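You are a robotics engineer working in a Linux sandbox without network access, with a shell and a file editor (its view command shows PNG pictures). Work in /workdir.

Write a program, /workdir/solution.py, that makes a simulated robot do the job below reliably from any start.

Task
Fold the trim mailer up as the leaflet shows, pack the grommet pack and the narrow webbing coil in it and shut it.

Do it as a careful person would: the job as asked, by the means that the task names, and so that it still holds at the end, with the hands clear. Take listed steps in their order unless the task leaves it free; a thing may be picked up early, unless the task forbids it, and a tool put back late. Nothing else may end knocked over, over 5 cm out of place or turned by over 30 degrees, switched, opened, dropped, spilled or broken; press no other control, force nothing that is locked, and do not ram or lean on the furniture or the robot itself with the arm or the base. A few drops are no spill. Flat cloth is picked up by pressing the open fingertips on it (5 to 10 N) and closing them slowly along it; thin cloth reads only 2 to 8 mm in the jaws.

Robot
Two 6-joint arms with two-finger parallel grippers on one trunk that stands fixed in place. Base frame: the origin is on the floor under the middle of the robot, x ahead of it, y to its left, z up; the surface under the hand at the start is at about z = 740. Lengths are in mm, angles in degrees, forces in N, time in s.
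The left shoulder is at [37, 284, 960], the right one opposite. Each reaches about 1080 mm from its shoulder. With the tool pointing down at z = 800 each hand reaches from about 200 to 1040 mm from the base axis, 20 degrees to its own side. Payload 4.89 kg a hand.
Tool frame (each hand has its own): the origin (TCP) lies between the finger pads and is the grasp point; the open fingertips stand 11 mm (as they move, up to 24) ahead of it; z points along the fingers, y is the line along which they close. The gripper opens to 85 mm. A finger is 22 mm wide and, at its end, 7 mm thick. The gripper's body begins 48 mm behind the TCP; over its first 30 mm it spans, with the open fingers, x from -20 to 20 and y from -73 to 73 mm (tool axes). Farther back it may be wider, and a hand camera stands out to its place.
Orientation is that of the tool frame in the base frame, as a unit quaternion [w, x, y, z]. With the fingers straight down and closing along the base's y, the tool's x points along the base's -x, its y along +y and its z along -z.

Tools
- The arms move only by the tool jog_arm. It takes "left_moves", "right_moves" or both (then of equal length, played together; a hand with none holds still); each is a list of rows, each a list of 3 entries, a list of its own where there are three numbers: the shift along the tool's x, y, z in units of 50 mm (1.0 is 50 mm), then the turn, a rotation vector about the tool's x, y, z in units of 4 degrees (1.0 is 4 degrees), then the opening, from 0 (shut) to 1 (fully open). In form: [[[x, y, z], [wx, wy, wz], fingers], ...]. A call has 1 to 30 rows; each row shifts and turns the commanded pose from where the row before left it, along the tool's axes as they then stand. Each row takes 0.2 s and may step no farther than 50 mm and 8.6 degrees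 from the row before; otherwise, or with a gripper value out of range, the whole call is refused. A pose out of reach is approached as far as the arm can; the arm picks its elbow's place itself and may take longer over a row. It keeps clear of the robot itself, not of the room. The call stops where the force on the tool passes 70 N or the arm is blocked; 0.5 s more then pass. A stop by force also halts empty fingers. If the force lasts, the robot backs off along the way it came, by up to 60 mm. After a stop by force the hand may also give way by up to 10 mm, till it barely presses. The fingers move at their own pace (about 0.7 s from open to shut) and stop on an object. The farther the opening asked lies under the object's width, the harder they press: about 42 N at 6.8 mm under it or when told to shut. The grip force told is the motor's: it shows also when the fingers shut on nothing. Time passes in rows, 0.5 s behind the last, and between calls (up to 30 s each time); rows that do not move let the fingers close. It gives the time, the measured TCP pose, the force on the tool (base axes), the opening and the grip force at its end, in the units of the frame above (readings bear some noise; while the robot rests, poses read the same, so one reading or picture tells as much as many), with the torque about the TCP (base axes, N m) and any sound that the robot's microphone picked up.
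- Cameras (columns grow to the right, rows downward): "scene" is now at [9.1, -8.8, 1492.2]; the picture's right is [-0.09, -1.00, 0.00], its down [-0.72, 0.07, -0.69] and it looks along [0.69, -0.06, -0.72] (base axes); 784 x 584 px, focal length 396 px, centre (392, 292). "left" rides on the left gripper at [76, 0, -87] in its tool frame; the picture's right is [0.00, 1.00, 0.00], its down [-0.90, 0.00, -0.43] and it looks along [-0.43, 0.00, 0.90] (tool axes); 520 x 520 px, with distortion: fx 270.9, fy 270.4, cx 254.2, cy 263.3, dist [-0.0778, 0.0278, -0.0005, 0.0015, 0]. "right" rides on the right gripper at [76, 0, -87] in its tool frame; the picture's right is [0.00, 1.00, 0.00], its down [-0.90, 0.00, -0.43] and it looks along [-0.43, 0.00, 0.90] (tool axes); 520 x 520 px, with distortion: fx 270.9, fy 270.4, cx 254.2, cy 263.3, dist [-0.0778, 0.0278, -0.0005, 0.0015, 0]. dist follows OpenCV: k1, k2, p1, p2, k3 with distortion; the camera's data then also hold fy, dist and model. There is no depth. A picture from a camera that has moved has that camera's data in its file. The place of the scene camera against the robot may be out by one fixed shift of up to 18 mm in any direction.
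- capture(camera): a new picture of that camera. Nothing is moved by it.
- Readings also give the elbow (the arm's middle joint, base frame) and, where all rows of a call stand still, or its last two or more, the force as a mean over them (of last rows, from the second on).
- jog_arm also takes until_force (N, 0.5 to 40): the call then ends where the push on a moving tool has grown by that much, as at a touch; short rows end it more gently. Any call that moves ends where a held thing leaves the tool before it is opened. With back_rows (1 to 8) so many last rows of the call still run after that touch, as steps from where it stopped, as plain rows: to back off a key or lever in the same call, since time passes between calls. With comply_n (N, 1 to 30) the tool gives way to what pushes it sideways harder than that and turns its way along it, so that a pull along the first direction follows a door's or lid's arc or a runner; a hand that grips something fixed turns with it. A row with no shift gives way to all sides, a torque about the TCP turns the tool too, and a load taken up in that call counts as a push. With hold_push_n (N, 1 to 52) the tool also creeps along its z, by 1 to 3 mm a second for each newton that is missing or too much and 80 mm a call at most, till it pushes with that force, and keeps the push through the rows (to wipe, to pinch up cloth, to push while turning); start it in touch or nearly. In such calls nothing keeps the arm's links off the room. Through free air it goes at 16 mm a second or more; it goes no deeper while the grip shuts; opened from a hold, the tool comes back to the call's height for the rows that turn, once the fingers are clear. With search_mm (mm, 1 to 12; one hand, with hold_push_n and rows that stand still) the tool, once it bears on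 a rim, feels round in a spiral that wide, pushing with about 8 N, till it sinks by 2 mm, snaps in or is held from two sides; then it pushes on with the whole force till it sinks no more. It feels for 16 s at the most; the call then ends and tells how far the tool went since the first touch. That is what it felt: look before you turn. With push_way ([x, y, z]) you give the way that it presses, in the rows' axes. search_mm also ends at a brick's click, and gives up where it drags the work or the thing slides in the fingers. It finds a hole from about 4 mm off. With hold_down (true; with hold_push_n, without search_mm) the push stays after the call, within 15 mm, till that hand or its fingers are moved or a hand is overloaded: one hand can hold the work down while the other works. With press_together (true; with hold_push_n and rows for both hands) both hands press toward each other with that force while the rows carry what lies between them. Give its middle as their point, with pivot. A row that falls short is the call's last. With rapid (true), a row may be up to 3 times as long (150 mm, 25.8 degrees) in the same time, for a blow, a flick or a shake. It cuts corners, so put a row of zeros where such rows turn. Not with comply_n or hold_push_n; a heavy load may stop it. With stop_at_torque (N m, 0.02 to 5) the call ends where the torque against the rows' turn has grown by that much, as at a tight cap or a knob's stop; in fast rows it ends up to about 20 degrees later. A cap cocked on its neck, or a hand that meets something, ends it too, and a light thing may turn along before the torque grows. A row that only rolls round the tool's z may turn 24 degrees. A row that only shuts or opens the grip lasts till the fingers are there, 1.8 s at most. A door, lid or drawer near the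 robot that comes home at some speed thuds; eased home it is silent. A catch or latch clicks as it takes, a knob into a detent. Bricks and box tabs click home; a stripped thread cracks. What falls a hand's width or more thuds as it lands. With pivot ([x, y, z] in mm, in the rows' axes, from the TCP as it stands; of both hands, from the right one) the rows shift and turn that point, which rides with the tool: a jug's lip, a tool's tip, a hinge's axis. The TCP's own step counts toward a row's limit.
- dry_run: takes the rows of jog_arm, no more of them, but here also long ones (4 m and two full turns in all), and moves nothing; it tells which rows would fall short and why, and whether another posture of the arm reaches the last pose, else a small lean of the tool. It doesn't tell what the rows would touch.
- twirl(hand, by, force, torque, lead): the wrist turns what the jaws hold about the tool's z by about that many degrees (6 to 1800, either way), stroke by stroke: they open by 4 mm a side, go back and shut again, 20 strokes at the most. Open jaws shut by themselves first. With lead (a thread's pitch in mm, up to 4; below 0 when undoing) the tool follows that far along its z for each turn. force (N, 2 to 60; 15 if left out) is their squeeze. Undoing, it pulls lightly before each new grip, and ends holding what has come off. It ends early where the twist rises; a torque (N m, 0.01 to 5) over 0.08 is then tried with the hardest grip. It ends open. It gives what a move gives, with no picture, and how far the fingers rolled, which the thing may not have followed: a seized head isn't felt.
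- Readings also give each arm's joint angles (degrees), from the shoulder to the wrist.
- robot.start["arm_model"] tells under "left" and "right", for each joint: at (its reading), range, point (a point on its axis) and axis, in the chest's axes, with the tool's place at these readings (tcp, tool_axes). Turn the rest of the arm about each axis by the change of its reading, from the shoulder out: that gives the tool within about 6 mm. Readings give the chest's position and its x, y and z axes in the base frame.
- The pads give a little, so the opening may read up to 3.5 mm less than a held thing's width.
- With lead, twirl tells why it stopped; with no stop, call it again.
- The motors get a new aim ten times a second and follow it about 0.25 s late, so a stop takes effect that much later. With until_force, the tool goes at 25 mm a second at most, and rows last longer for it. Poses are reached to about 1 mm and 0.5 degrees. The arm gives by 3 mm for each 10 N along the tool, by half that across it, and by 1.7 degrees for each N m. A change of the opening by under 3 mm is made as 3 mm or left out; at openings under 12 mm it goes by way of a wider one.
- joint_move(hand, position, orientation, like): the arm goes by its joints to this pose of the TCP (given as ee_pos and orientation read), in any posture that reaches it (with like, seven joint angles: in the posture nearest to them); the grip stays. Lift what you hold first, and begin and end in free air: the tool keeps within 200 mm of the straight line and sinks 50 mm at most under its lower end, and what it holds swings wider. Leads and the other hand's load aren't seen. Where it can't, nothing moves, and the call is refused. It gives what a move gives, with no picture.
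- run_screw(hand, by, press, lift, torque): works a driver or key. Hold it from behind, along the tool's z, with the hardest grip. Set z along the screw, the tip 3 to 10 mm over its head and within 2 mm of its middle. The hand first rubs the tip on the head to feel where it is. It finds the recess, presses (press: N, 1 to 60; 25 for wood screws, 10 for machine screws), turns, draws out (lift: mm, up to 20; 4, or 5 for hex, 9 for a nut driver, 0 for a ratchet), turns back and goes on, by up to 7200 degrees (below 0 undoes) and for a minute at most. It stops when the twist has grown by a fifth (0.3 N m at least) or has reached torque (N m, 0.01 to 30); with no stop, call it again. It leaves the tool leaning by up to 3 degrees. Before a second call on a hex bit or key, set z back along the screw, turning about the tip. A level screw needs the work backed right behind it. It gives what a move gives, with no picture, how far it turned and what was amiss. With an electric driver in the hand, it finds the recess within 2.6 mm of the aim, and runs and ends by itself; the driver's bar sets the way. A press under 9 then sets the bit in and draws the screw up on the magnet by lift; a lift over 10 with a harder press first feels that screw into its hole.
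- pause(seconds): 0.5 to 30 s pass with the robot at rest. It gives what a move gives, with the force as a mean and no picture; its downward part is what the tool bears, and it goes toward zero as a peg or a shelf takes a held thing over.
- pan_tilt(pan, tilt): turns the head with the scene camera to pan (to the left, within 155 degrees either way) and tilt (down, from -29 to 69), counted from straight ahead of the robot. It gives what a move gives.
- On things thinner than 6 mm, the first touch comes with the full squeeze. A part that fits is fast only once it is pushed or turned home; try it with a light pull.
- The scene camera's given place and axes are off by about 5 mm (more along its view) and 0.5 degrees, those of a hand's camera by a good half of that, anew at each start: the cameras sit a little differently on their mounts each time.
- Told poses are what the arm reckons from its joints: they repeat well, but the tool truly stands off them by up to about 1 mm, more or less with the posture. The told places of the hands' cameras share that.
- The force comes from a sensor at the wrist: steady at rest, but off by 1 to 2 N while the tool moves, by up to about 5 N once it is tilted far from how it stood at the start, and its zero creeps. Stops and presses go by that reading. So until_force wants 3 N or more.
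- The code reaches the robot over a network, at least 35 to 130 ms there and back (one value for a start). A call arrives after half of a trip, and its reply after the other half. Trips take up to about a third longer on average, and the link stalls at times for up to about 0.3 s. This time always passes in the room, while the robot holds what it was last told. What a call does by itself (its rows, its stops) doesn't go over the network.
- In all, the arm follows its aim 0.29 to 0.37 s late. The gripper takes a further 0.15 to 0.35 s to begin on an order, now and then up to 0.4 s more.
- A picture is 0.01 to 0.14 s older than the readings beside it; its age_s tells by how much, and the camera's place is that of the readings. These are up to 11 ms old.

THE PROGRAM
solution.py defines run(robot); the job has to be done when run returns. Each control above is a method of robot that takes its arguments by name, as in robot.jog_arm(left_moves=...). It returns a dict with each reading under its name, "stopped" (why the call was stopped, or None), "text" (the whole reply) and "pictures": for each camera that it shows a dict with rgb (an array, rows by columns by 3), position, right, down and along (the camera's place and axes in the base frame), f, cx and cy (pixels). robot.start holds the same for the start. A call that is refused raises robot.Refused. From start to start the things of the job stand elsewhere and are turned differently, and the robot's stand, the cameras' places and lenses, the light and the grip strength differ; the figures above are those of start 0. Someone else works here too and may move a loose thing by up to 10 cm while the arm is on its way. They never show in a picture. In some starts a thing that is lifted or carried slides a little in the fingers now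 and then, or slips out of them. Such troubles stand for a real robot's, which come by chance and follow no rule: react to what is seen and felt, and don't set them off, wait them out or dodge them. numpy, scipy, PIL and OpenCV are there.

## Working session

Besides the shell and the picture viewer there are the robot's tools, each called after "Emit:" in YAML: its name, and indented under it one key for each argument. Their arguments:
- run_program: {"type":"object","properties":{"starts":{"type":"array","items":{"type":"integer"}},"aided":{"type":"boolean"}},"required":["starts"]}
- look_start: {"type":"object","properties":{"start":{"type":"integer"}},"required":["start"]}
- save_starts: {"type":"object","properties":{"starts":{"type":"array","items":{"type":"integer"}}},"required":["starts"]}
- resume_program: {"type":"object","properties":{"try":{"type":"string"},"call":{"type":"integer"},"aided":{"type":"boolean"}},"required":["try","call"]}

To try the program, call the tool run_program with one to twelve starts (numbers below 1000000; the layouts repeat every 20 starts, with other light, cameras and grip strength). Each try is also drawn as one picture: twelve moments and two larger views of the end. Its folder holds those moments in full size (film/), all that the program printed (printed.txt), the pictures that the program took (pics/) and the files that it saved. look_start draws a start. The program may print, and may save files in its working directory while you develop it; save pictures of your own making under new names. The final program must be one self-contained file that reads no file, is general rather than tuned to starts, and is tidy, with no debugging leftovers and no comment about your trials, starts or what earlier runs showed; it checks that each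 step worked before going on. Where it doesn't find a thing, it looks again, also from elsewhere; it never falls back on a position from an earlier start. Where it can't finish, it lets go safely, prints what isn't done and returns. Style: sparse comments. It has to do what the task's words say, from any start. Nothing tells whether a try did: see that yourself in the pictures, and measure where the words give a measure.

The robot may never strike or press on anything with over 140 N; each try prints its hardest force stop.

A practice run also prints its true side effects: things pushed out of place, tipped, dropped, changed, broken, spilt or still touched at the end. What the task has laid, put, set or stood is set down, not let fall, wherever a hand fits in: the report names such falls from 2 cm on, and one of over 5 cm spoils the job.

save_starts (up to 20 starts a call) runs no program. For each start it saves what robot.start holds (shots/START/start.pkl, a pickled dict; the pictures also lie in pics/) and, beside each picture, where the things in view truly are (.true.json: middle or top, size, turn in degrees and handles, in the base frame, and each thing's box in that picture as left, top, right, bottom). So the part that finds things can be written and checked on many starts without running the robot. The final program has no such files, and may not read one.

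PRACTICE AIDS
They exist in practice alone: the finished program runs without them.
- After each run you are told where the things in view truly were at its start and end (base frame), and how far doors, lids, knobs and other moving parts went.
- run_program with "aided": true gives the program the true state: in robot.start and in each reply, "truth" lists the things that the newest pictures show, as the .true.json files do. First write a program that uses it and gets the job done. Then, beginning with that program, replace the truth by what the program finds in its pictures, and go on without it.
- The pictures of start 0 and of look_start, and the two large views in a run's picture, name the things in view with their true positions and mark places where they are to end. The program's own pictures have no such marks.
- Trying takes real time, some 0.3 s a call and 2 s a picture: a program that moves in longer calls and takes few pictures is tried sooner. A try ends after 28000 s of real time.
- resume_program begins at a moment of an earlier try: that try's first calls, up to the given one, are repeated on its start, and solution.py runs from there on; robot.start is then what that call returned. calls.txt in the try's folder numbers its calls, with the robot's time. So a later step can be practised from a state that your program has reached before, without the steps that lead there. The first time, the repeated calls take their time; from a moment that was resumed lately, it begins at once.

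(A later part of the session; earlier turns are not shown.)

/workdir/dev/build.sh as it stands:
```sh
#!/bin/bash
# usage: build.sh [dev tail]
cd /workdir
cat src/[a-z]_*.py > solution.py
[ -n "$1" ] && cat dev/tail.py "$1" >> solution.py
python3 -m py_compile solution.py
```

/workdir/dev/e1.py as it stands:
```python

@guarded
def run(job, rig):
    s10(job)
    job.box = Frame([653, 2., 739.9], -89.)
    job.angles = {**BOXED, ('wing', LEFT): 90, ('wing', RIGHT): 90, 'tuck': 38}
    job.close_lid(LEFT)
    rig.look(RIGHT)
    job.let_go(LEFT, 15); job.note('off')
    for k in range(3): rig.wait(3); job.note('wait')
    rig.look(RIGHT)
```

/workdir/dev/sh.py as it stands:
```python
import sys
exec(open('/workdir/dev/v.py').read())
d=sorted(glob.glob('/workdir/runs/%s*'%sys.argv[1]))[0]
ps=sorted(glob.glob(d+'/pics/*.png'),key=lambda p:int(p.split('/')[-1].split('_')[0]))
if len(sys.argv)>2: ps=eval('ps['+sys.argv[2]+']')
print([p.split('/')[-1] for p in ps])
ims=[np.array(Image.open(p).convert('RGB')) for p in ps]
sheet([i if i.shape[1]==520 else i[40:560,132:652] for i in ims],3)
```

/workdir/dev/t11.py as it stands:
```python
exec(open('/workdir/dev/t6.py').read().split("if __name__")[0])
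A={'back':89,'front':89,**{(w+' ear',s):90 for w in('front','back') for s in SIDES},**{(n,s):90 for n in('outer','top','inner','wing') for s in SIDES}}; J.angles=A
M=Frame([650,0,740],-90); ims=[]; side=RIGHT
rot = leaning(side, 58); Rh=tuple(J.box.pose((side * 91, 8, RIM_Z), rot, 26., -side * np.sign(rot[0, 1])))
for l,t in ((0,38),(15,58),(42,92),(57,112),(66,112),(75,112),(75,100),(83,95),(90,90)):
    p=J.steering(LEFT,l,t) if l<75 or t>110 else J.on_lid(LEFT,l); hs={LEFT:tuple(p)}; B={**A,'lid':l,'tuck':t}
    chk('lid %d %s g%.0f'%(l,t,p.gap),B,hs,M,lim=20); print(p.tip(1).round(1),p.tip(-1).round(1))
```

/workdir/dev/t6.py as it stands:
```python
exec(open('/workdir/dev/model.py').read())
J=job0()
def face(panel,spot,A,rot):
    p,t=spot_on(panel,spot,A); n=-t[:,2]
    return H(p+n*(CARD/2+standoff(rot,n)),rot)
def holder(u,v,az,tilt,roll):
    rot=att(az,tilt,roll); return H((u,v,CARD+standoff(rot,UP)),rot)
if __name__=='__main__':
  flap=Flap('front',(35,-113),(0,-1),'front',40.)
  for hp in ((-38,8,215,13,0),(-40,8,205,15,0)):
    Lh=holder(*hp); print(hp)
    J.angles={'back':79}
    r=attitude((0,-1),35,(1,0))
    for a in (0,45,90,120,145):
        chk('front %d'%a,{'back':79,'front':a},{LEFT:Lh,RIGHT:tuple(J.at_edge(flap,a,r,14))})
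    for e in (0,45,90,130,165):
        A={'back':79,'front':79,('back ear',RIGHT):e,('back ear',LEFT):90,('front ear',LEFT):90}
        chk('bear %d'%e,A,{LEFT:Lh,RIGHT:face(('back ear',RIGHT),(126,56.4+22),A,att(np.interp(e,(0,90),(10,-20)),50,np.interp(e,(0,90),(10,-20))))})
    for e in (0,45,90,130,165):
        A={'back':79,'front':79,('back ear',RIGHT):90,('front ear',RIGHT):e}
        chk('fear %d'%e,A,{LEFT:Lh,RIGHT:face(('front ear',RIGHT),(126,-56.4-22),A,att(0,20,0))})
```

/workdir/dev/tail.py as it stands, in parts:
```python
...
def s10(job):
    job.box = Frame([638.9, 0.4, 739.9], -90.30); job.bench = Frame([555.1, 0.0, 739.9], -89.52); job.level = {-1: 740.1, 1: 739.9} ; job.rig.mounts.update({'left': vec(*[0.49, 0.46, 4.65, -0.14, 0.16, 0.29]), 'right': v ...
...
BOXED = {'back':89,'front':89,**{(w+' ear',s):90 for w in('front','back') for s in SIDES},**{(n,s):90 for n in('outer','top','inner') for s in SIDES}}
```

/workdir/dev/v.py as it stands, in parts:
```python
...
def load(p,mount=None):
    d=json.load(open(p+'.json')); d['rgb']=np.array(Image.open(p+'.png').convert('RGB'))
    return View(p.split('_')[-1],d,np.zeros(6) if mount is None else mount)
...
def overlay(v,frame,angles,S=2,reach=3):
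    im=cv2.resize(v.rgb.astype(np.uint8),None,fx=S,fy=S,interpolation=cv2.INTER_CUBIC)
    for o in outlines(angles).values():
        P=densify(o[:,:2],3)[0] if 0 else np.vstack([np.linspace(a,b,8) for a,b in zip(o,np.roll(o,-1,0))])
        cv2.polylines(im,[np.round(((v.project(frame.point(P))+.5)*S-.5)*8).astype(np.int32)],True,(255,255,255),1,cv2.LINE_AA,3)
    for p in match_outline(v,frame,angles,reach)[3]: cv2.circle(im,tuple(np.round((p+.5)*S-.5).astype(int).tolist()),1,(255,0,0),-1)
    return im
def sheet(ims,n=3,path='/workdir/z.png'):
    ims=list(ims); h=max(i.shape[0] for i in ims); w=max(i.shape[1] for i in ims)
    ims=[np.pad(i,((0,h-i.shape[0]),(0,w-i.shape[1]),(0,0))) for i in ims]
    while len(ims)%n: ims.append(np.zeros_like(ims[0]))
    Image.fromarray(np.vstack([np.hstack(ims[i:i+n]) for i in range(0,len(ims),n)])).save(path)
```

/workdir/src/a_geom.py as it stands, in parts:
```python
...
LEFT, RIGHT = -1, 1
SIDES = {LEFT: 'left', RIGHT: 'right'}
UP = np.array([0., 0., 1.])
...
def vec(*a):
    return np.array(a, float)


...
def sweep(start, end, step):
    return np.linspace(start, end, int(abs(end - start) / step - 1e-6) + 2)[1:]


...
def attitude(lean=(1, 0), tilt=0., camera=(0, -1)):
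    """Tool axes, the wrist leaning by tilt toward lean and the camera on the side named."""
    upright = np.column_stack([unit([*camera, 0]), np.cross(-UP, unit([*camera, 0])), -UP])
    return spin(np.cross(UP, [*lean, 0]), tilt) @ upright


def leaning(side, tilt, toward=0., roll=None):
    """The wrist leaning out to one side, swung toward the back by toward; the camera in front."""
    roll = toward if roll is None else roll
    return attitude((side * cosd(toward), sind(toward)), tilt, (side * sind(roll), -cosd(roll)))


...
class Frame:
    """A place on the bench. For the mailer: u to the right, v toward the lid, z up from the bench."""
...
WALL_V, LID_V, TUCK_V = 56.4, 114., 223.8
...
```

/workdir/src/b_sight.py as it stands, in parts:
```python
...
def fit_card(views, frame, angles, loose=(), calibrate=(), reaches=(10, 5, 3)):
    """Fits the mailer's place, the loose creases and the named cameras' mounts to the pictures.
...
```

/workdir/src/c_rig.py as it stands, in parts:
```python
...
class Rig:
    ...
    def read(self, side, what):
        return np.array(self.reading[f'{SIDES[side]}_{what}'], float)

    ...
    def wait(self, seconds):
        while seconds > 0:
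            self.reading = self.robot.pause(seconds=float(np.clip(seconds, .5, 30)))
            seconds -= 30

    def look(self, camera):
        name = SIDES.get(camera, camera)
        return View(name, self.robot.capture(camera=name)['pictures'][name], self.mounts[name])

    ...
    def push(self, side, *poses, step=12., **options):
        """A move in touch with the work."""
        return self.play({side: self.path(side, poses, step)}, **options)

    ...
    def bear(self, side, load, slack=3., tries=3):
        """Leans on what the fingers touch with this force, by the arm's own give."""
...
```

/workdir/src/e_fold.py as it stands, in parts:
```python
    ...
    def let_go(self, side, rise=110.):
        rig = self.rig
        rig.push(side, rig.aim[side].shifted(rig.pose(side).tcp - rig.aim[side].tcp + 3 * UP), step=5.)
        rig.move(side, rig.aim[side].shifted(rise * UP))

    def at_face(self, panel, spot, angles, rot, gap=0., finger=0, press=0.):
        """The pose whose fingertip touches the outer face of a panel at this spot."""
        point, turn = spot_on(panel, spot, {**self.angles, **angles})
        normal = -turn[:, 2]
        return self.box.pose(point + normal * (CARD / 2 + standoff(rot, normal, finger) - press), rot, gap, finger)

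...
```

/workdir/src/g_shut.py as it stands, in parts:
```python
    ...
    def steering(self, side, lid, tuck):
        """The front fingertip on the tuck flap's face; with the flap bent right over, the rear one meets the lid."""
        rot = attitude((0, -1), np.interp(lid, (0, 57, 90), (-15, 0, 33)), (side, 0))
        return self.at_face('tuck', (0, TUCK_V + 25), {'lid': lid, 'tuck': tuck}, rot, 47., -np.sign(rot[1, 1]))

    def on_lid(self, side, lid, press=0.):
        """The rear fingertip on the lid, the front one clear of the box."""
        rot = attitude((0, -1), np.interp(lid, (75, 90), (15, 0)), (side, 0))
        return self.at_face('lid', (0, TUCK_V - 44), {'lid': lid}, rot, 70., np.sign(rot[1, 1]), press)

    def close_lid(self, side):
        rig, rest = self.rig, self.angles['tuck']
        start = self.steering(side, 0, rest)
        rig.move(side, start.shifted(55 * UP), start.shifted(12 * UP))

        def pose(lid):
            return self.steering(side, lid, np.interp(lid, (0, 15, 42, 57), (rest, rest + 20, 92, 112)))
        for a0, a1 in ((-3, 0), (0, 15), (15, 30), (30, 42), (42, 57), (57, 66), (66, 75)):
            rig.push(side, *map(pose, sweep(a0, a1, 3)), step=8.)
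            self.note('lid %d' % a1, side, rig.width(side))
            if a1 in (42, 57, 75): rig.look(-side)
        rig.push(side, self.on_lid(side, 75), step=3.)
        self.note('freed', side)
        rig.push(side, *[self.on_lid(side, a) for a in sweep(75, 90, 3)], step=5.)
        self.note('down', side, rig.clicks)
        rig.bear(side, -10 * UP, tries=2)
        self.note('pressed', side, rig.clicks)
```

View /workdir/z.png

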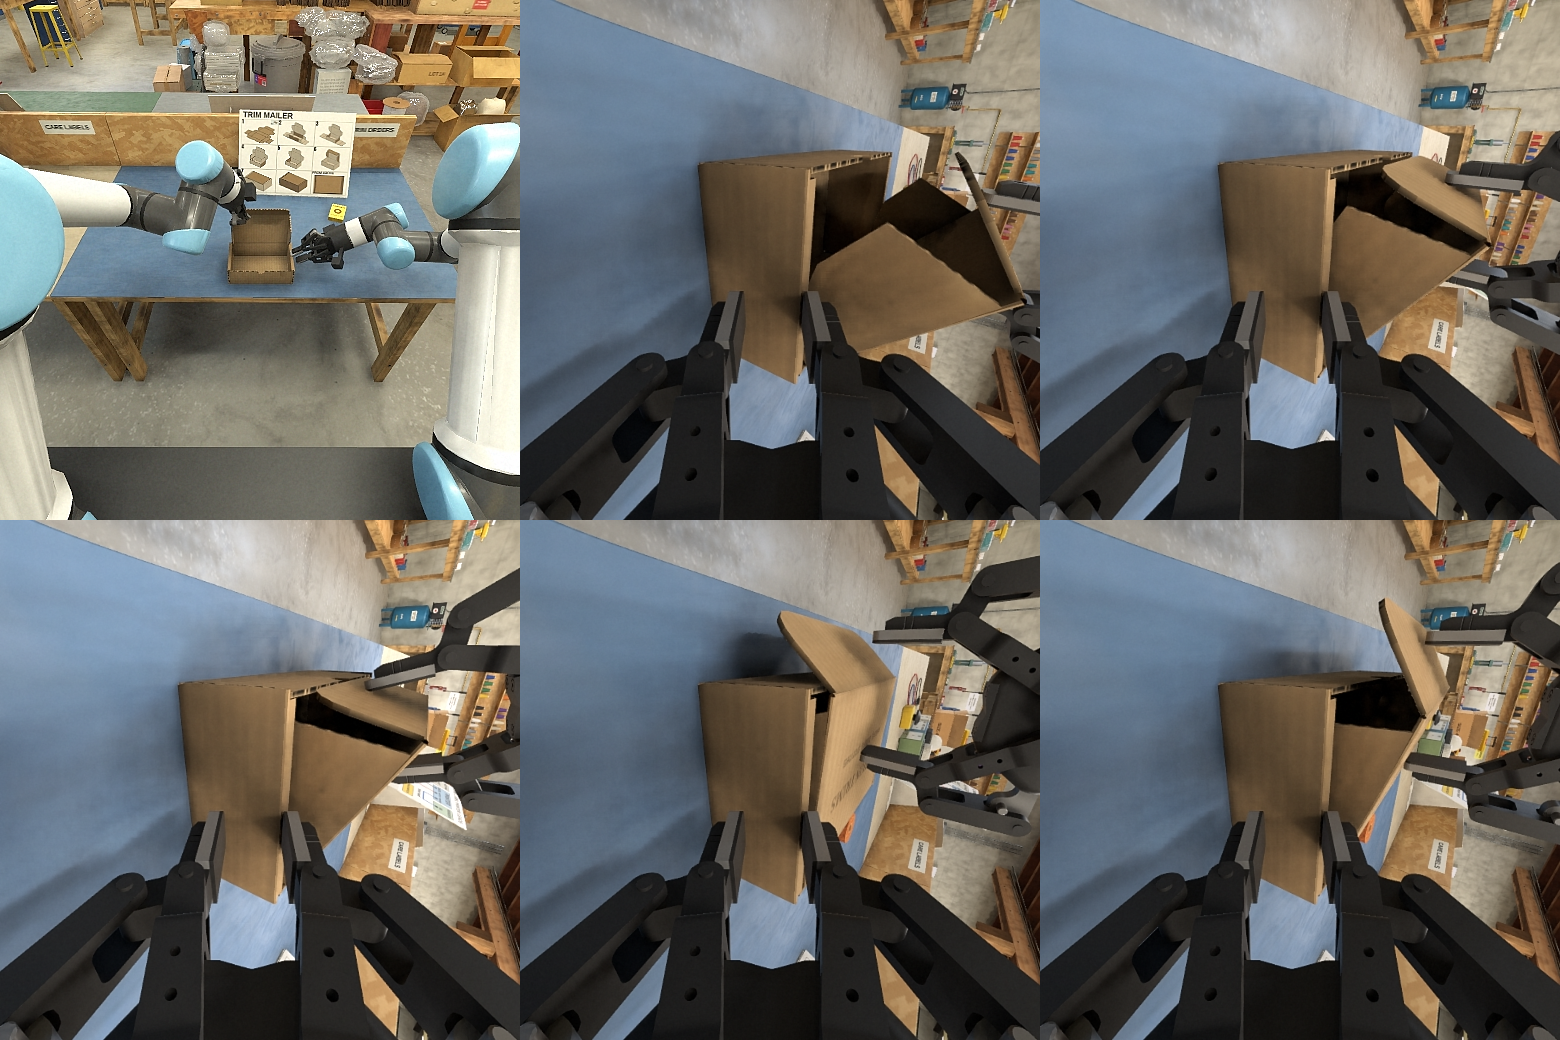

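```bash
cd /workdir; python3 - <<'E'
s=open('src/g_shut.py').read()
s=s.replace('''np.interp(lid, (0, 57, 90), (-15, 0, 33)), (side, 0))
        return self.at_face('tuck', (0, TUCK_V + 25), {'lid': lid, 'tuck': tuck}, rot, 47., -np.sign(rot[1, 1]))''','''np.interp(lid, (0, 55, 75), (-15, 4, 22)), (side, 0))
        give = np.interp(lid, (0, 40), (0, 5))
        return self.at_face('tuck', (0, TUCK_V + 25), {'lid': lid, 'tuck': tuck}, rot, 39., -np.sign(rot[1, 1]), give)''')
s=s.replace("(0, 15, 42, 57), (rest, rest + 20, 92, 112)","(0, 15, 40, 55), (rest, rest + 20, 94, 118)")
s=s.replace("((-3, 0), (0, 15), (15, 30), (30, 42), (42, 57), (57, 66), (66, 75))","((-3, 40), (40, 55), (55, 64), (64, 74))").replace("(42, 57, 75)","(55, 74)").replace("self.on_lid(side, 75)","self.on_lid(side, 74)").replace("sweep(75, 90, 3)","sweep(74, 90, 3)")
open('src/g_shut.py','w').write(s)
E
sed -i 's/for l,t in .*/for l,t in ((0,38),(15,58),(40,94),(48,107),(55,118),(66,118),(74,118),(74,100),(83,95),(90,90)):/; s/if l<75 or/if l<74 or/' dev/t11.py; python3 dev/t11.py; dev/build.sh dev/e1.py
```

```text
lid 0 38 g39 L[tuck:padL 0] low followerR 216 q[21, 38, 77, 85, -70]
[  0.   86.5 182.1] [  0.   48.8 192.2]
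lid 15 58 g39 L[lid:padR 13, tuck:padL -1] low followerR 203 q[23, 59, 93, 86, -68]
[  0.   45.7 167.1] [  0.    7.2 173.8]
lid 40 94 g39 L[lid:padR 4, tuck:padL -1] low followerR 162 q[25, 78, 114, 90, -65]
[  0.   11.5 123.8] [  0.  -27.5 124.6]
lid 48 107 g39 L[lid:padR 3, tuck:padL -1] low followerL 148 q[25, 82, 120, 91, -65]
[  0.    8.4 110.9] [  0.  -30.6 109.8]
lid 55 118 g39 L[lid:padL 0, tuck:padL -1] low followerL 136 q[26, 85, 125, 92, -64]
[  0.    7.6 101. ] [  0.  -31.3  98.3]
lid 66 118 g39 L[lid:padL -0, tuck:padL -1] low followerL 115 q[28, 94, 141, 96, -63]
[ 0.   0.7 90. ] [  0.  -37.2  80.6]
lid 74 118 g39 L[front:backingL 11, lid:padL -0, tuck:padL -1] low followerL 99 q[29, 100, 154, 100, -62]
[ 0.  -2.9 81.3] [  0.  -39.3  67.2]
lid 74 100 g70 L[front:padL 14, lid:padR 0, tuck:padL 20] low followerL 96 q[29, 98, 147, 97, -62]
[ 0.  -5.1 79.6] [  0.  -72.7  61.5]
lid 83 95 g70 L[front:padL 18, lid:padR -0] low followerL 98 q[28, 94, 136, 93, -63]
[ 0.  -7.6 69.5] [  0. -77.  61.]
lid 90 90 g70 L[front:padL 20, lid:padR 0] low followerL 100 q[26, 89, 127, 90, -64]
[ 0.  -8.4 61.5] [  0.  -78.4  61.5]
```

Emit:
resume_program:
  try: "028_start10"
  call: 220
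  aided: true

```text
start 10: the program ran to its end; ended at 430 s after 18 calls; force stops 0; side effects: to box lid is still touched; to box right roll is still touched; picture: runs/031_start10/film.png
truly, at the start (base frame, mm): trim mailer middle [726.0, 7.0, 741.0], turned -100.0 degrees; grommet pack middle [918.0, -275.0, 748.0], turned -109.0 degrees; trim mailer inside top [730.0, 6.0, 743.0], turned -100.0 degrees; narrow webbing coil middle [861.0, 225.0, 748.0], turned -125.0 degrees; trim mailer left inner wall middle [757.0, 191.0, 741.0], turned to 0.0 degrees (shut 90.0, open 0.0); trim mailer left wall top middle [752.0, 159.0, 741.0], turned to 0.0 degrees (shut 90.0, open 0.0); trim mailer left front ear middle [662.0, 134.0, 741.0], turned to -0.0 degrees (shut 90.0, open 0.0); trim mailer left outer wall middle [746.0, 128.0, 741.0], turned to -0.0 degrees (shut 90.0, open 0.0); trim mailer left back ear middle [828.0, 106.0, 741.0], turned to 0.0 degrees (shut 90.0, open 0.0); trim mailer right inner wall middle [695.0, -177.0, 741.0], turned to 0.0 degrees (shut 90.0, open 0.0); trim mailer front wall middle [642.0, 21.0, 741.0], turned to 0.0 degrees (shut 90.0, open 0.0); trim mailer right wall top middle [700.0, -146.0, 741.0], turned to 0.0 degrees (shut 90.0, open 0.0); trim mailer right outer wall middle [705.0, -114.0, 741.0], turned to -0.0 degrees (shut 90.0, open 0.0); trim mailer left lid wing middle [911.0, 80.0, 741.0], turned to 0.0 degrees (shut 90.0, open 0.0); trim mailer right front ear middle [624.0, -92.0, 741.0], turned to -0.0 degrees (shut 90.0, open 0.0); trim mailer back wall middle [810.0, -8.0, 741.0], turned to -0.0 degrees (shut 90.0, open 0.0)
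truly, at the end (base frame, mm): trim mailer middle [654.0, 2.0, 741.0], turned -90.0 degrees; grommet pack middle [918.0, -275.0, 748.0], turned -109.0 degrees; trim mailer inside top [658.0, 2.0, 743.0], turned -90.0 degrees; narrow webbing coil middle [861.0, 225.0, 748.0], turned -125.0 degrees; trim mailer right wall top middle [655.0, -88.0, 799.0], turned to 92.1 degrees (shut 90.0, open 0.0); trim mailer tuck flap middle [585.0, 2.0, 818.0], turned to 53.5 degrees (shut 90.0, open 0.0); trim mailer right lid wing middle [650.0, -80.0, 797.0], turned to 89.3 degrees (shut 90.0, open 0.0); trim mailer right outer wall middle [655.0, -91.0, 771.0], turned to 89.5 degrees (shut 90.0, open 0.0); trim mailer right inner wall middle [655.0, -84.0, 771.0], turned to 87.2 degrees (shut 90.0, open 0.0); trim mailer right back ear middle [686.0, -87.0, 769.0], turned to 89.5 degrees (shut 90.0, open 0.0); trim mailer lid middle [657.0, 2.0, 816.0], turned to 70.7 degrees (shut 90.0, open 0.0); trim mailer right front ear middle [624.0, -88.0, 769.0], turned to 89.5 degrees (shut 90.0, open 0.0); trim mailer front wall middle [598.0, 2.0, 770.0], turned to 90.3 degrees (shut 90.0, open 0.0); trim mailer left lid wing middle [649.0, 84.0, 797.0], turned to 90.6 degrees (shut 90.0, open 0.0); trim mailer left wall top middle [654.0, 93.0, 800.0], turned to 89.3 degrees (shut 90.0, open 0.0); trim mailer left front ear middle [623.0, 92.0, 769.0], turned to 89.5 degrees (shut 90.0, open 0.0)
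truly, parts that move: trim mailer left inner wall turns from 90 (shut) to 0 (open) degrees: 0 at the start, 0 to 89.9 on the way, 89.9 at the end; trim mailer left wall top turns from 90 (shut) to 0 (open) degrees: 0 at the start, 0 to 89.4 on the way, 89.3 at the end; trim mailer left front ear turns from 90 (shut) to 0 (open) degrees: -0 at the start, -0 to 89.5 on the way, 89.5 at the end; trim mailer left outer wall turns from 90 (shut) to 0 (open) degrees: -0 at the start, -0 to -0 on the way, -0 at the end; trim mailer left back ear turns from 90 (shut) to 0 (open) degrees: 0 at the start, 0 to 0 on the way, 0 at the end; trim mailer right inner wall turns from 90 (shut) to 0 (open) degrees: 0 at the start, 0 to 87.3 on the way, 87.2 at the end; trim mailer front wall turns from 90 (shut) to 0 (open) degrees: 0 at the start, 0 to 90.3 on the way, 90.3 at the end; trim mailer right wall top turns from 90 (shut) to 0 (open) degrees: 0 at the start, 0 to 92.1 on the way, 92.1 at the end
405.9 lid 40 39.6 | B=91 F=90 Li=90 Llidwg=91 Lt=89 lid=41 RBe=90 RFe=90 Ri=87 Rlidwg=89 Ro=90 Rt=92 tuck=96 | 654,3 y-90 | L(-3,-4,5) R(-1,2,18) [ -0.2  -9.6 126.3]  
407.6 lid 55 40.0 | B=89 F=90 Li=90 Llidwg=91 Lt=89 lid=57 RBe=90 RFe=90 Ri=87 Rlidwg=89 Ro=90 Rt=92 tuck=116 | 654,3 y-90 | L(-2,-5,5) R(-2,3,18) [  0.1 -15.  101.2]  
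409.0 lid 64 39.6 | B=89 F=90 Li=90 Llidwg=91 Lt=89 lid=63 RBe=90 RFe=90 Ri=87 Rlidwg=89 Ro=90 Rt=92 tuck=116 | 655,3 y-90 | L(-1,-3,3) R(-2,3,18) [  0.5 -19.3  88.7]  
410.5 lid 74 40.0 | B=89 F=90 LFe=90 Llidwg=91 Lt=89 lid=72 RBe=90 RFe=90 Ri=87 Rlidwg=89 Ro=90 Rt=92 tuck=116 | 655,3 y-90 | L(0,-2,2) R(-1,3,18) [  0.5 -23.1  75.1]  
413.2 freed | F=90 LFe=90 Llidwg=91 Lt=89 lid=71 RBe=90 RFe=90 Ri=87 Rlidwg=89 Ro=90 Rt=92 tuck=70 | 655,3 y-90 | L(1,3,2) R(-2,3,18) [  0.1 -38.6  71. ]  
415.1 down 0 | F=90 LFe=90 Llidwg=91 Lt=89 lid=85 RBe=90 RFe=90 Ri=87 Rlidwg=89 Ro=90 Rt=92 tuck=56 | 655,3 y-90 | L(-0,2,7) R(-2,3,18) [  0.3 -43.   64.2]  
416.9 pressed 0 | F=90 LFe=90 Llidwg=91 Lt=89 lid=85 RBe=90 RFe=90 Ri=87 Rlidwg=89 Ro=90 Rt=92 tuck=54 | 655,3 y-90 | L(-0,3,8) R(-2,3,18) [  0.3 -40.9  63.2]  
419.0 off | F=90 LFe=90 Llidwg=91 Lt=89 lid=71 RBe=90 RFe=90 Ri=87 Rlidwg=89 Ro=90 Rt=92 tuck=54 | 655,3 y-90 | L(0,0,0) R(-2,3,18)   
422.6 wait | F=90 LFe=90 Llidwg=91 Lt=89 lid=71 RBe=90 RFe=90 Ri=87 Rlidwg=89 Ro=90 Rt=92 tuck=54 | 655,2 y-90 | L(0,-0,1) R(-1,3,18)   
426.1 wait | F=90 LFe=90 Llidwg=91 Lt=89 lid=71 RBe=90 RFe=90 Ri=87 Rlidwg=89 Ro=90 Rt=92 tuck=54 | 655,2 y-90 | L(0,-1,1) R(-1,3,18)   
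429.7 wait | F=90 LFe=90 Llidwg=91 Lt=89 lid=71 RBe=90 RFe=90 Ri=87 Rlidwg=89 Ro=90 Rt=92 tuck=54 | 654,2 y-90 | L(0,-1,1) R(-1,3,18)
```

```bash
cd /workdir; python3 dev/sh.py 031 1:
```

```text
['273_right.png', '276_right.png', '281_right.png', '288_right.png']
```

View /workdir/z.png

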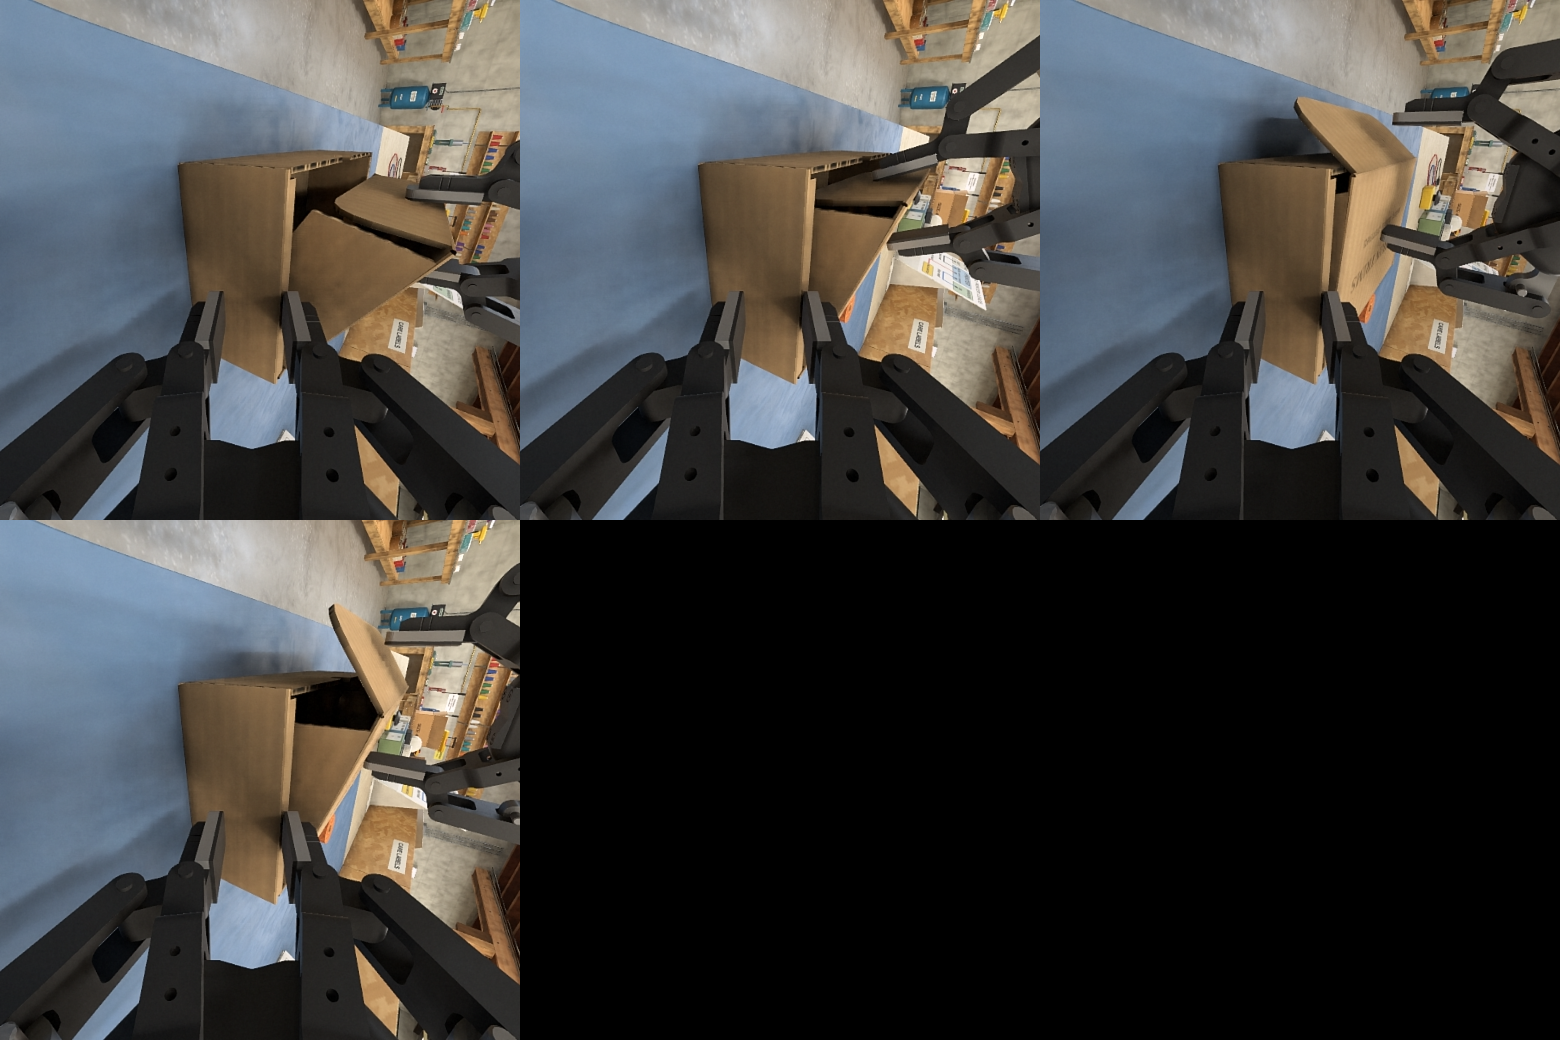

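```bash
cd /workdir; python3 - <<'E'
s=open('src/g_shut.py').read()
a=s.index("    def on_lid("); b=s.index("    def close_lid(")
s=s[:a]+'''    def on_lid(self, side, lid):
        """The rear fingertip on the lid, the front one drawing clear as the lid goes down."""
        rot = attitude((0, -1), np.interp(lid, (74, 80, 90), (21, 6, -8)), (side, 0))
        gap = np.interp(lid, (74, 80), (39, 57))
        return self.at_face('lid', (0, TUCK_V - 46), {'lid': lid}, rot, gap, np.sign(rot[1, 1]), 1.)

'''+s[b:]
s=s.replace('''        rig.push(side, self.on_lid(side, 74), step=3.)
        self.note('freed', side)
        rig.push(side, *[self.on_lid(side, a) for a in sweep(74, 90, 3)], step=5.)''','''        rig.push(side, *[self.on_lid(side, a) for a in sweep(74, 80, 1.2)], step=3.)
        self.note('freed', side)
        rig.push(side, *[self.on_lid(side, a) for a in sweep(80, 90, 2)], step=5.)''')
open('src/g_shut.py','w').write(s)
E
sed -i 's/for l,t in .*/for l,t in ((74,118),(74,110),(76,100),(78,98),(80,96),(85,93),(90,90)):/' dev/t11.py; python3 dev/t11.py; sed -n '221,230p' runs/031_start10/calls.txt
cat > dev/e1.py <<'E'

@guarded
def run(job, rig):
    s10(job)
    job.box = Frame([653, 2., 739.9], -89.)
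    job.angles = {**BOXED, ('wing', LEFT): 90, ('wing', RIGHT): 90, 'tuck': 38}
    self, side = job, LEFT
    rig.aim[side] = job.steering(side, 74, 118)
    rig.push(side, *[self.on_lid(side, a) for a in sweep(74, 80, 1.2)], step=3.)
    self.note('freed', side)
    rig.push(side, *[self.on_lid(side, a) for a in sweep(80, 90, 2)], step=5.)
    self.note('down', side, rig.clicks)
    rig.bear(side, -10 * UP, tries=2)
    self.note('pressed', side, rig.clicks)
    rig.look(RIGHT)
    job.let_go(LEFT, 25); job.note('off')
    for k in range(3): rig.wait(3); job.note('wait')
    rig.look(RIGHT)
E
dev/build.sh dev/e1.py
```

```text
lid 74 118 g39 L[front:backingL 11, lid:padL -0, tuck:padL -1] low followerL 99 q[29, 100, 154, 100, -62]
[ 0.  -2.9 81.3] [  0.  -39.3  67.2]
lid 74 110 g39 L[front:backingL 8, lid:padR -1, tuck:padL -1] low followerL 96 q[29, 100, 154, 100, -62]
[ 0.  -3.5 78. ] [  0.  -39.9  64.1]
lid 76 100 g45 L[front:padL 3, lid:padR -1, tuck:padL -1] low followerL 97 q[29, 97, 147, 98, -62]
[ 0.  -4.1 75.9] [  0.  -47.4  63.5]
lid 78 98 g51 L[front:padL 4, lid:padR -1, tuck:padL 2] low followerL 100 q[28, 94, 140, 95, -63]
[ 0.  -4.7 73.7] [  0.  -54.7  64. ]
lid 80 96 g57 L[front:padL 7, lid:padR -1, tuck:padL 9] low followerL 103 q[27, 91, 133, 93, -63]
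[ 0.  -5.1 71.6] [  0.  -61.8  65.6]
lid 85 93 g57 L[front:padL 9, lid:padR -1, tuck:padL 10] low followerR 104 q[26, 86, 124, 90, -64]
[ 0.  -6.  66.1] [  0.  -63.   67.1]
lid 90 90 g57 L[front:padL 11, lid:padR -1, tuck:padL 12] low followerR 98 q[25, 80, 114, 87, -65]
[ 0.  -6.4 61.4] [  0.  -62.8  69.3]
221 400.8 s jog_arm
222 405.9 s jog_arm
223 407.6 s jog_arm
224 407.7 s capture
225 409.0 s jog_arm
226 410.5 s jog_arm
227 410.6 s capture
228 413.2 s jog_arm
229 415.1 s jog_arm
230 416.0 s jog_arm
```

```bash
cd /workdir; sed -i 's/np.interp(lid, (74, 80, 90), (21, 6, -8))/np.interp(lid, (73, 78, 90), (18, 1, -12))/; s/gap = np.interp(lid, (74, 80), (39, 57))/gap = np.interp(lid, (73, 78), (39, 58))/; s/sweep(74, 80, 1.2)/sweep(73, 78, 1)/; s/sweep(80, 90, 2)/sweep(78, 90, 2)/' src/g_shut.py dev/e1.py
sed -i 's/for l,t in .*/for l,t in ((74,118),(74,110),(75,104),(76,100),(78,98),(80,96),(85,93),(90,90)):/' dev/t11.py; python3 dev/t11.py | grep lid; dev/build.sh dev/e1.py
```

```text
lid 74 118 g39 L[front:backingL 11, lid:padL -0, tuck:padL -1] low followerL 99 q[29, 100, 154, 100, -62]
lid 74 110 g43 L[front:padL 8, lid:padR -1, tuck:padL -1] low followerL 102 q[28, 96, 144, 97, -63]
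lid 75 104 g47 L[front:padL 7, lid:padR -1, tuck:padL -1] low followerL 104 q[28, 94, 140, 95, -63]
lid 76 100 g50 L[front:padL 9, lid:padR -1, tuck:padL 2] low followerL 106 q[27, 92, 135, 94, -63]
lid 78 98 g58 L[front:padL 14, lid:padR -1, tuck:padL 11] low followerL 111 q[26, 87, 126, 90, -64]
lid 80 96 g58 L[front:padL 14, lid:padR -1, tuck:padL 11] low followerR 110 q[26, 86, 123, 89, -64]
lid 85 93 g58 L[front:padL 15, lid:padR -1, tuck:padL 11] low followerR 103 q[25, 81, 116, 87, -65]
lid 90 90 g58 L[front:padL 15, lid:padR -1, tuck:padL 15] low followerR 97 q[24, 77, 108, 85, -66]
```

Emit:
resume_program:
  try: "031_start10"
  call: 226
  aided: true

```text
start 10: the program ran to its end; ended at 429 s after 11 calls; force stops 0; side effects: to box right roll is still touched; picture: runs/032_start10/film.png
truly, at the start (base frame, mm): trim mailer middle [726.0, 7.0, 741.0], turned -100.0 degrees; grommet pack middle [918.0, -275.0, 748.0], turned -109.0 degrees; trim mailer inside top [730.0, 6.0, 743.0], turned -100.0 degrees; narrow webbing coil middle [861.0, 225.0, 748.0], turned -125.0 degrees; trim mailer left inner wall middle [757.0, 191.0, 741.0], turned to 0.0 degrees (shut 90.0, open 0.0); trim mailer left wall top middle [752.0, 159.0, 741.0], turned to 0.0 degrees (shut 90.0, open 0.0); trim mailer left front ear middle [662.0, 134.0, 741.0], turned to -0.0 degrees (shut 90.0, open 0.0); trim mailer left outer wall middle [746.0, 128.0, 741.0], turned to -0.0 degrees (shut 90.0, open 0.0); trim mailer left back ear middle [828.0, 106.0, 741.0], turned to 0.0 degrees (shut 90.0, open 0.0); trim mailer right inner wall middle [695.0, -177.0, 741.0], turned to 0.0 degrees (shut 90.0, open 0.0); trim mailer front wall middle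 [642.0, 21.0, 741.0], turned to 0.0 degrees (shut 90.0, open 0.0); trim mailer right wall top middle [700.0, -146.0, 741.0], turned to 0.0 degrees (shut 90.0, open 0.0); trim mailer right outer wall middle [705.0, -114.0, 741.0], turned to -0.0 degrees (shut 90.0, open 0.0); trim mailer left lid wing middle [911.0, 80.0, 741.0], turned to 0.0 degrees (shut 90.0, open 0.0); trim mailer right front ear middle [624.0, -92.0, 741.0], turned to -0.0 degrees (shut 90.0, open 0.0); trim mailer back wall middle [810.0, -8.0, 741.0], turned to -0.0 degrees (shut 90.0, open 0.0)
truly, at the end (base frame, mm): trim mailer middle [655.0, 2.0, 742.0], turned -90.0 degrees; grommet pack middle [918.0, -275.0, 748.0], turned -109.0 degrees; trim mailer inside top [659.0, 3.0, 743.0], turned -90.0 degrees; narrow webbing coil middle [861.0, 225.0, 748.0], turned -125.0 degrees; trim mailer right wall top middle [655.0, -88.0, 799.0], turned to 92.1 degrees (shut 90.0, open 0.0); trim mailer right outer wall middle [655.0, -91.0, 771.0], turned to 89.5 degrees (shut 90.0, open 0.0); trim mailer right inner wall middle [655.0, -84.0, 771.0], turned to 87.2 degrees (shut 90.0, open 0.0); trim mailer right lid wing middle [655.0, -80.0, 776.0], turned to 89.3 degrees (shut 90.0, open 0.0); trim mailer right back ear middle [686.0, -88.0, 769.0], turned to 89.5 degrees (shut 90.0, open 0.0); trim mailer right front ear middle [623.0, -88.0, 769.0], turned to 89.5 degrees (shut 90.0, open 0.0); trim mailer lid middle [655.0, 2.0, 797.0], turned to 91.2 degrees (shut 90.0, open 0.0); trim mailer tuck flap middle [601.0, 2.0, 770.0], turned to 88.4 degrees (shut 90.0, open 0.0); trim mailer front wall middle [598.0, 2.0, 770.0], turned to 89.3 degrees (shut 90.0, open 0.0); trim mailer left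 wall top middle [654.0, 93.0, 800.0], turned to 89.3 degrees (shut 90.0, open 0.0); trim mailer left lid wing middle [655.0, 84.0, 776.0], turned to 90.6 degrees (shut 90.0, open 0.0); trim mailer back wall middle [711.0, 3.0, 771.0], turned to 91.1 degrees (shut 90.0, open 0.0)
truly, parts that move: trim mailer left inner wall turns from 90 (shut) to 0 (open) degrees: 0 at the start, 0 to 89.9 on the way, 89.9 at the end; trim mailer left wall top turns from 90 (shut) to 0 (open) degrees: 0 at the start, 0 to 89.4 on the way, 89.3 at the end; trim mailer left front ear turns from 90 (shut) to 0 (open) degrees: -0 at the start, -0 to 89.5 on the way, 89.5 at the end; trim mailer left outer wall turns from 90 (shut) to 0 (open) degrees: -0 at the start, -0 to -0 on the way, -0 at the end; trim mailer left back ear turns from 90 (shut) to 0 (open) degrees: 0 at the start, 0 to 0 on the way, 0 at the end; trim mailer right inner wall turns from 90 (shut) to 0 (open) degrees: 0 at the start, 0 to 87.3 on the way, 87.2 at the end; trim mailer front wall turns from 90 (shut) to 0 (open) degrees: 0 at the start, 0 to 89.5 on the way, 89.3 at the end; trim mailer right wall top turns from 90 (shut) to 0 (open) degrees: 0 at the start, 0 to 92.1 on the way, 92.1 at the end
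412.2 freed | B=91 F=90 LFe=90 Llidwg=91 Lt=89 lid=76 RBe=90 RFe=90 Ri=87 Rlidwg=89 Ro=90 Rt=92 tuck=100 | 655,3 y-90 | L(0,1,3) R(-2,3,18) [  0.2 -32.9  73.6]  
414.2 down 0 | B=91 F=89 LFe=90 Llidwg=91 Lt=89 lid=88 RBe=90 RFe=90 Ri=87 Rlidwg=89 Ro=90 Rt=92 tuck=92 | 655,3 y-90 | L(-0,0,3) R(-2,3,18) [  0.3 -35.   68.6]  
416.0 pressed 0 | B=91 F=89 LFe=90 Llidwg=91 Lt=89 lid=91 RBe=90 RFe=90 Ri=87 Rlidwg=89 Ro=90 Rt=92 tuck=88 | 655,3 y-90 | L(-1,-0,5) R(-2,3,18) [  0.  -34.8  65.1]  
418.1 off | B=91 F=89 Llidwg=91 Lt=89 lid=91 RBe=90 RFe=90 Ri=87 Rlidwg=89 Ro=90 Rt=92 tuck=88 | 655,3 y-90 | L(0,0,0) R(-1,3,18)   
421.6 wait | B=91 F=89 Llidwg=91 Lt=89 lid=91 RBe=90 RFe=90 Ri=87 Rlidwg=89 Ro=90 Rt=92 tuck=88 | 655,3 y-90 | L(1,-0,0) R(-1,3,18)   
425.2 wait | B=91 F=89 Llidwg=91 Lt=89 lid=91 RBe=90 RFe=90 Ri=87 Rlidwg=89 Ro=90 Rt=92 tuck=88 | 655,3 y-90 | L(1,-0,-0) R(-1,3,18)   
428.7 wait | B=91 F=89 Llidwg=91 Lt=89 lid=91 RBe=90 RFe=90 Ri=87 Rlidwg=89 Ro=90 Rt=92 tuck=88 | 655,2 y-90 | L(1,0,-0) R(-1,3,18)
```

```bash
cd /workdir; python3 dev/sh.py 032
```

```text
['281_right.png', '288_right.png']
```

View /workdir/z.png

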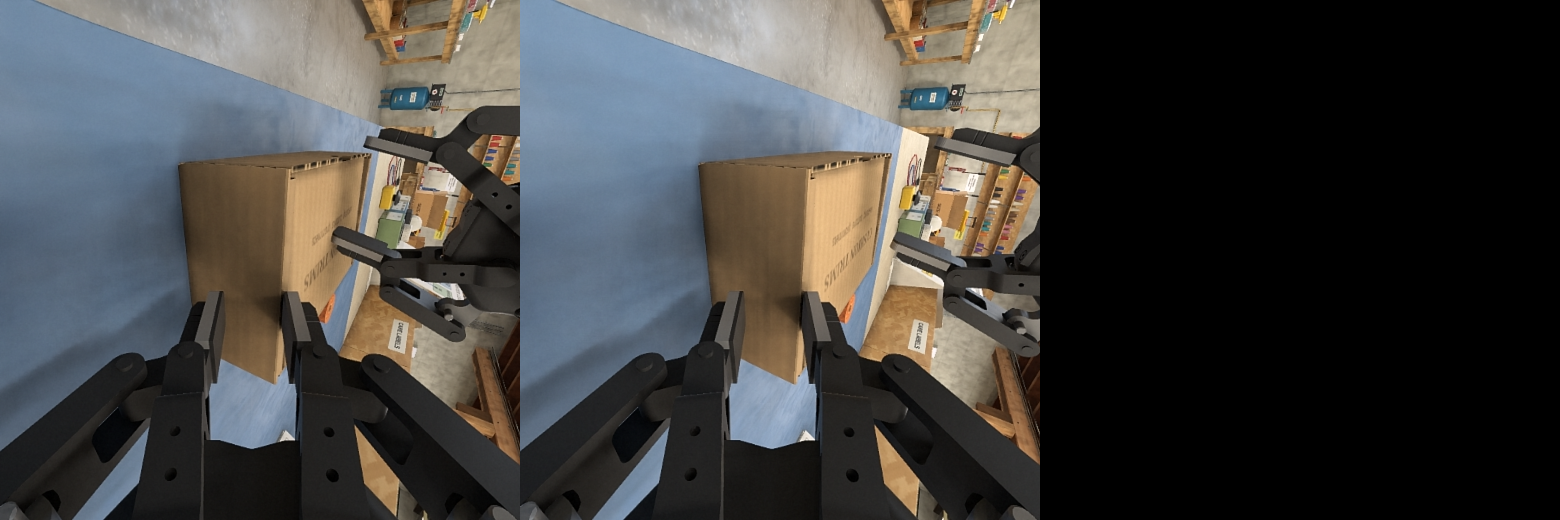

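```bash
cd /workdir
cat > dev/t12.py <<'E'
exec(open('/workdir/dev/v.py').read())
MT={'left': vec(*[0.49, 0.46, 4.65, -0.14, 0.16, 0.29]), 'right': vec(*[1.42, -1.44, 2.16, -0.2, -0.14, -0.12]),'scene':np.zeros(6)}
BOXED = {'back':89,'front':89,**{(w+' ear',s):90 for w in('front','back') for s in SIDES},**{(n,s):90 for n in('outer','top','inner') for s in SIDES}}
def L(p): return load('/workdir/runs/'+p,MT[p.split('_')[-1]])
if __name__=='__main__':
  ims=[]
  for ps,F,A in ((('026_start10/pics/183_left','026_start10/pics/184_right'),Frame([596,3,739.9],-91),{**BOXED,**{(n,RIGHT):0 for n in('outer','top','inner')}}),(('026_start10/pics/228_left','026_start10/pics/229_right'),Frame([647,5,739.9],-91),BOXED)):
    V=[L(p) for p in ps]; t=time.time()
    F,A,S=fit_card(V,F,A,loose=['back','front','lid']); print(F.origin,F.yaw,{k:A[k] for k in ('back','front','lid')},dict(S),time.time()-t)
    ims+=[overlay(v,F,A)[200:900] for v in V]
  sheet(ims,2)
E
python3 dev/t12.py; python3 -c "
import json
for i in range(20):
    T={t['name']:t for t in json.load(open('shots/%d/pics/000_scene.true.json'%i))['things']}
    if i==0: print([n for n in T if 'mailer' not in n], T['grommet pack'])
    print(i,[(n[:7],T[n]['centre'][:2],T[n]['yaw']) for n in ('trim mailer','grommet pack','narrow webbing coil') if n in T])
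"
```

```text
[593.18   0.42 739.9 ] -89.23921940309971 {'back': np.float64(90.02283984901538), 'front': np.float64(89.0), 'lid': np.float64(-1.9924747494269344)} {'base': 20, 'lid': 4, ('outer', -1): 45, ('wing', -1): 12, ('back ear', 1): 17, ('inner', 1): 24, ('wing', 1): 18, 'back': 11, 'tuck': 5, ('top', -1): 1, ('outer', 1): 11, ('top', 1): 1} 0.11003637313842773
[651.37   1.75 739.9 ] -88.70263807481102 {'back': np.float64(91.2462881295843), 'front': np.float64(88.76010837244316), 'lid': np.float64(-2.036561519702599)} {'base': 118, 'front': 92, ('outer', -1): 53, ('front ear', 1): 10, ('outer', 1): 63, ('wing', 1): 20, 'lid': 3, 'tuck': 4, ('front ear', -1): 7, ('wing', -1): 3} 0.11702132225036621
['grommet pack', 'narrow webbing coil'] {'name': 'grommet pack', 'centre': [831.0, -257.0, 748.0], 'size': [52.0, 80.0, 17.0], 'yaw': -155.0, 'tilt': 0, 'foot_top_z': [740.0, 757.0], 'box': [435, 249, 469, 273]}
0 [('trim ma', [695.0, -43.0], -82.0), ('grommet', [831.0, -257.0], -155.0), ('narrow ', [815.0, 198.0], -17.0)]
1 [('trim ma', [669.0, -23.0], -100.0), ('grommet', [828.0, -299.0], 153.0), ('narrow ', [876.0, 176.0], 48.0)]
2 [('trim ma', [691.0, -113.0], -114.0), ('grommet', [938.0, -340.0], 178.0), ('narrow ', [795.0, 179.0], 158.0)]
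3 [('trim ma', [705.0, -85.0], -101.0), ('grommet', [851.0, -490.0], -106.0), ('narrow ', [878.0, 192.0], -110.0)]
4 [('trim ma', [796.0, 55.0], 159.0), ('grommet', [925.0, -329.0], 6.0), ('narrow ', [871.0, 224.0], -90.0)]
5 [('trim ma', [690.0, 30.0], -90.0), ('grommet', [751.0, -246.0], 20.0), ('narrow ', [818.0, 324.0], -70.0)]
6 [('trim ma', [683.0, 57.0], -96.0), ('grommet', [725.0, -352.0], -121.0), ('narrow ', [827.0, 286.0], 138.0)]
7 [('trim ma', [709.0, 98.0], -57.0), ('grommet', [955.0, -186.0], -112.0), ('narrow ', [813.0, 382.0], 9.0)]
8 [('trim ma', [717.0, -42.0], -105.0), ('grommet', [783.0, -232.0], -83.0), ('narrow ', [910.0, 322.0], 166.0)]
9 [('trim ma', [756.0, 97.0], 140.0), ('grommet', [970.0, -309.0], -40.0), ('narrow ', [902.0, 260.0], -57.0)]
10 [('trim ma', [726.0, 7.0], -100.0), ('grommet', [918.0, -275.0], -109.0), ('narrow ', [861.0, 225.0], -125.0)]
11 [('trim ma', [736.0, 57.0], -89.0), ('grommet', [856.0, -204.0], -73.0), ('narrow ', [979.0, 309.0], 103.0)]
12 [('trim ma', [722.0, -8.0], -57.0), ('grommet', [784.0, -384.0], 83.0), ('narrow ', [818.0, 298.0], -154.0)]
13 [('trim ma', [699.0, -1.0], -63.0), ('grommet', [839.0, -225.0], 83.0), ('narrow ', [708.0, 278.0], -68.0)]
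14 [('trim ma', [727.0, -114.0], -76.0), ('grommet', [850.0, -407.0], 66.0), ('narrow ', [818.0, 207.0], 129.0)]
15 [('trim ma', [809.0, -31.0], 98.0), ('grommet', [773.0, -346.0], -116.0), ('narrow ', [906.0, 212.0], 126.0)]
16 [('trim ma', [715.0, 60.0], -92.0), ('grommet', [916.0, -247.0], 18.0), ('narrow ', [916.0, 291.0], 93.0)]
17 [('trim ma', [768.0, 76.0], 153.0), ('grommet', [940.0, -302.0], 87.0), ('narrow ', [829.0, 324.0], -113.0)]
18 [('trim ma', [781.0, 3.0], 156.0), ('grommet', [931.0, -197.0], -61.0), ('narrow ', [926.0, 150.0], -36.0)]
19 [('trim ma', [763.0, -52.0], 34.0), ('grommet', [852.0, -241.0], 45.0), ('narrow ', [667.0, 276.0], 125.0)]
```

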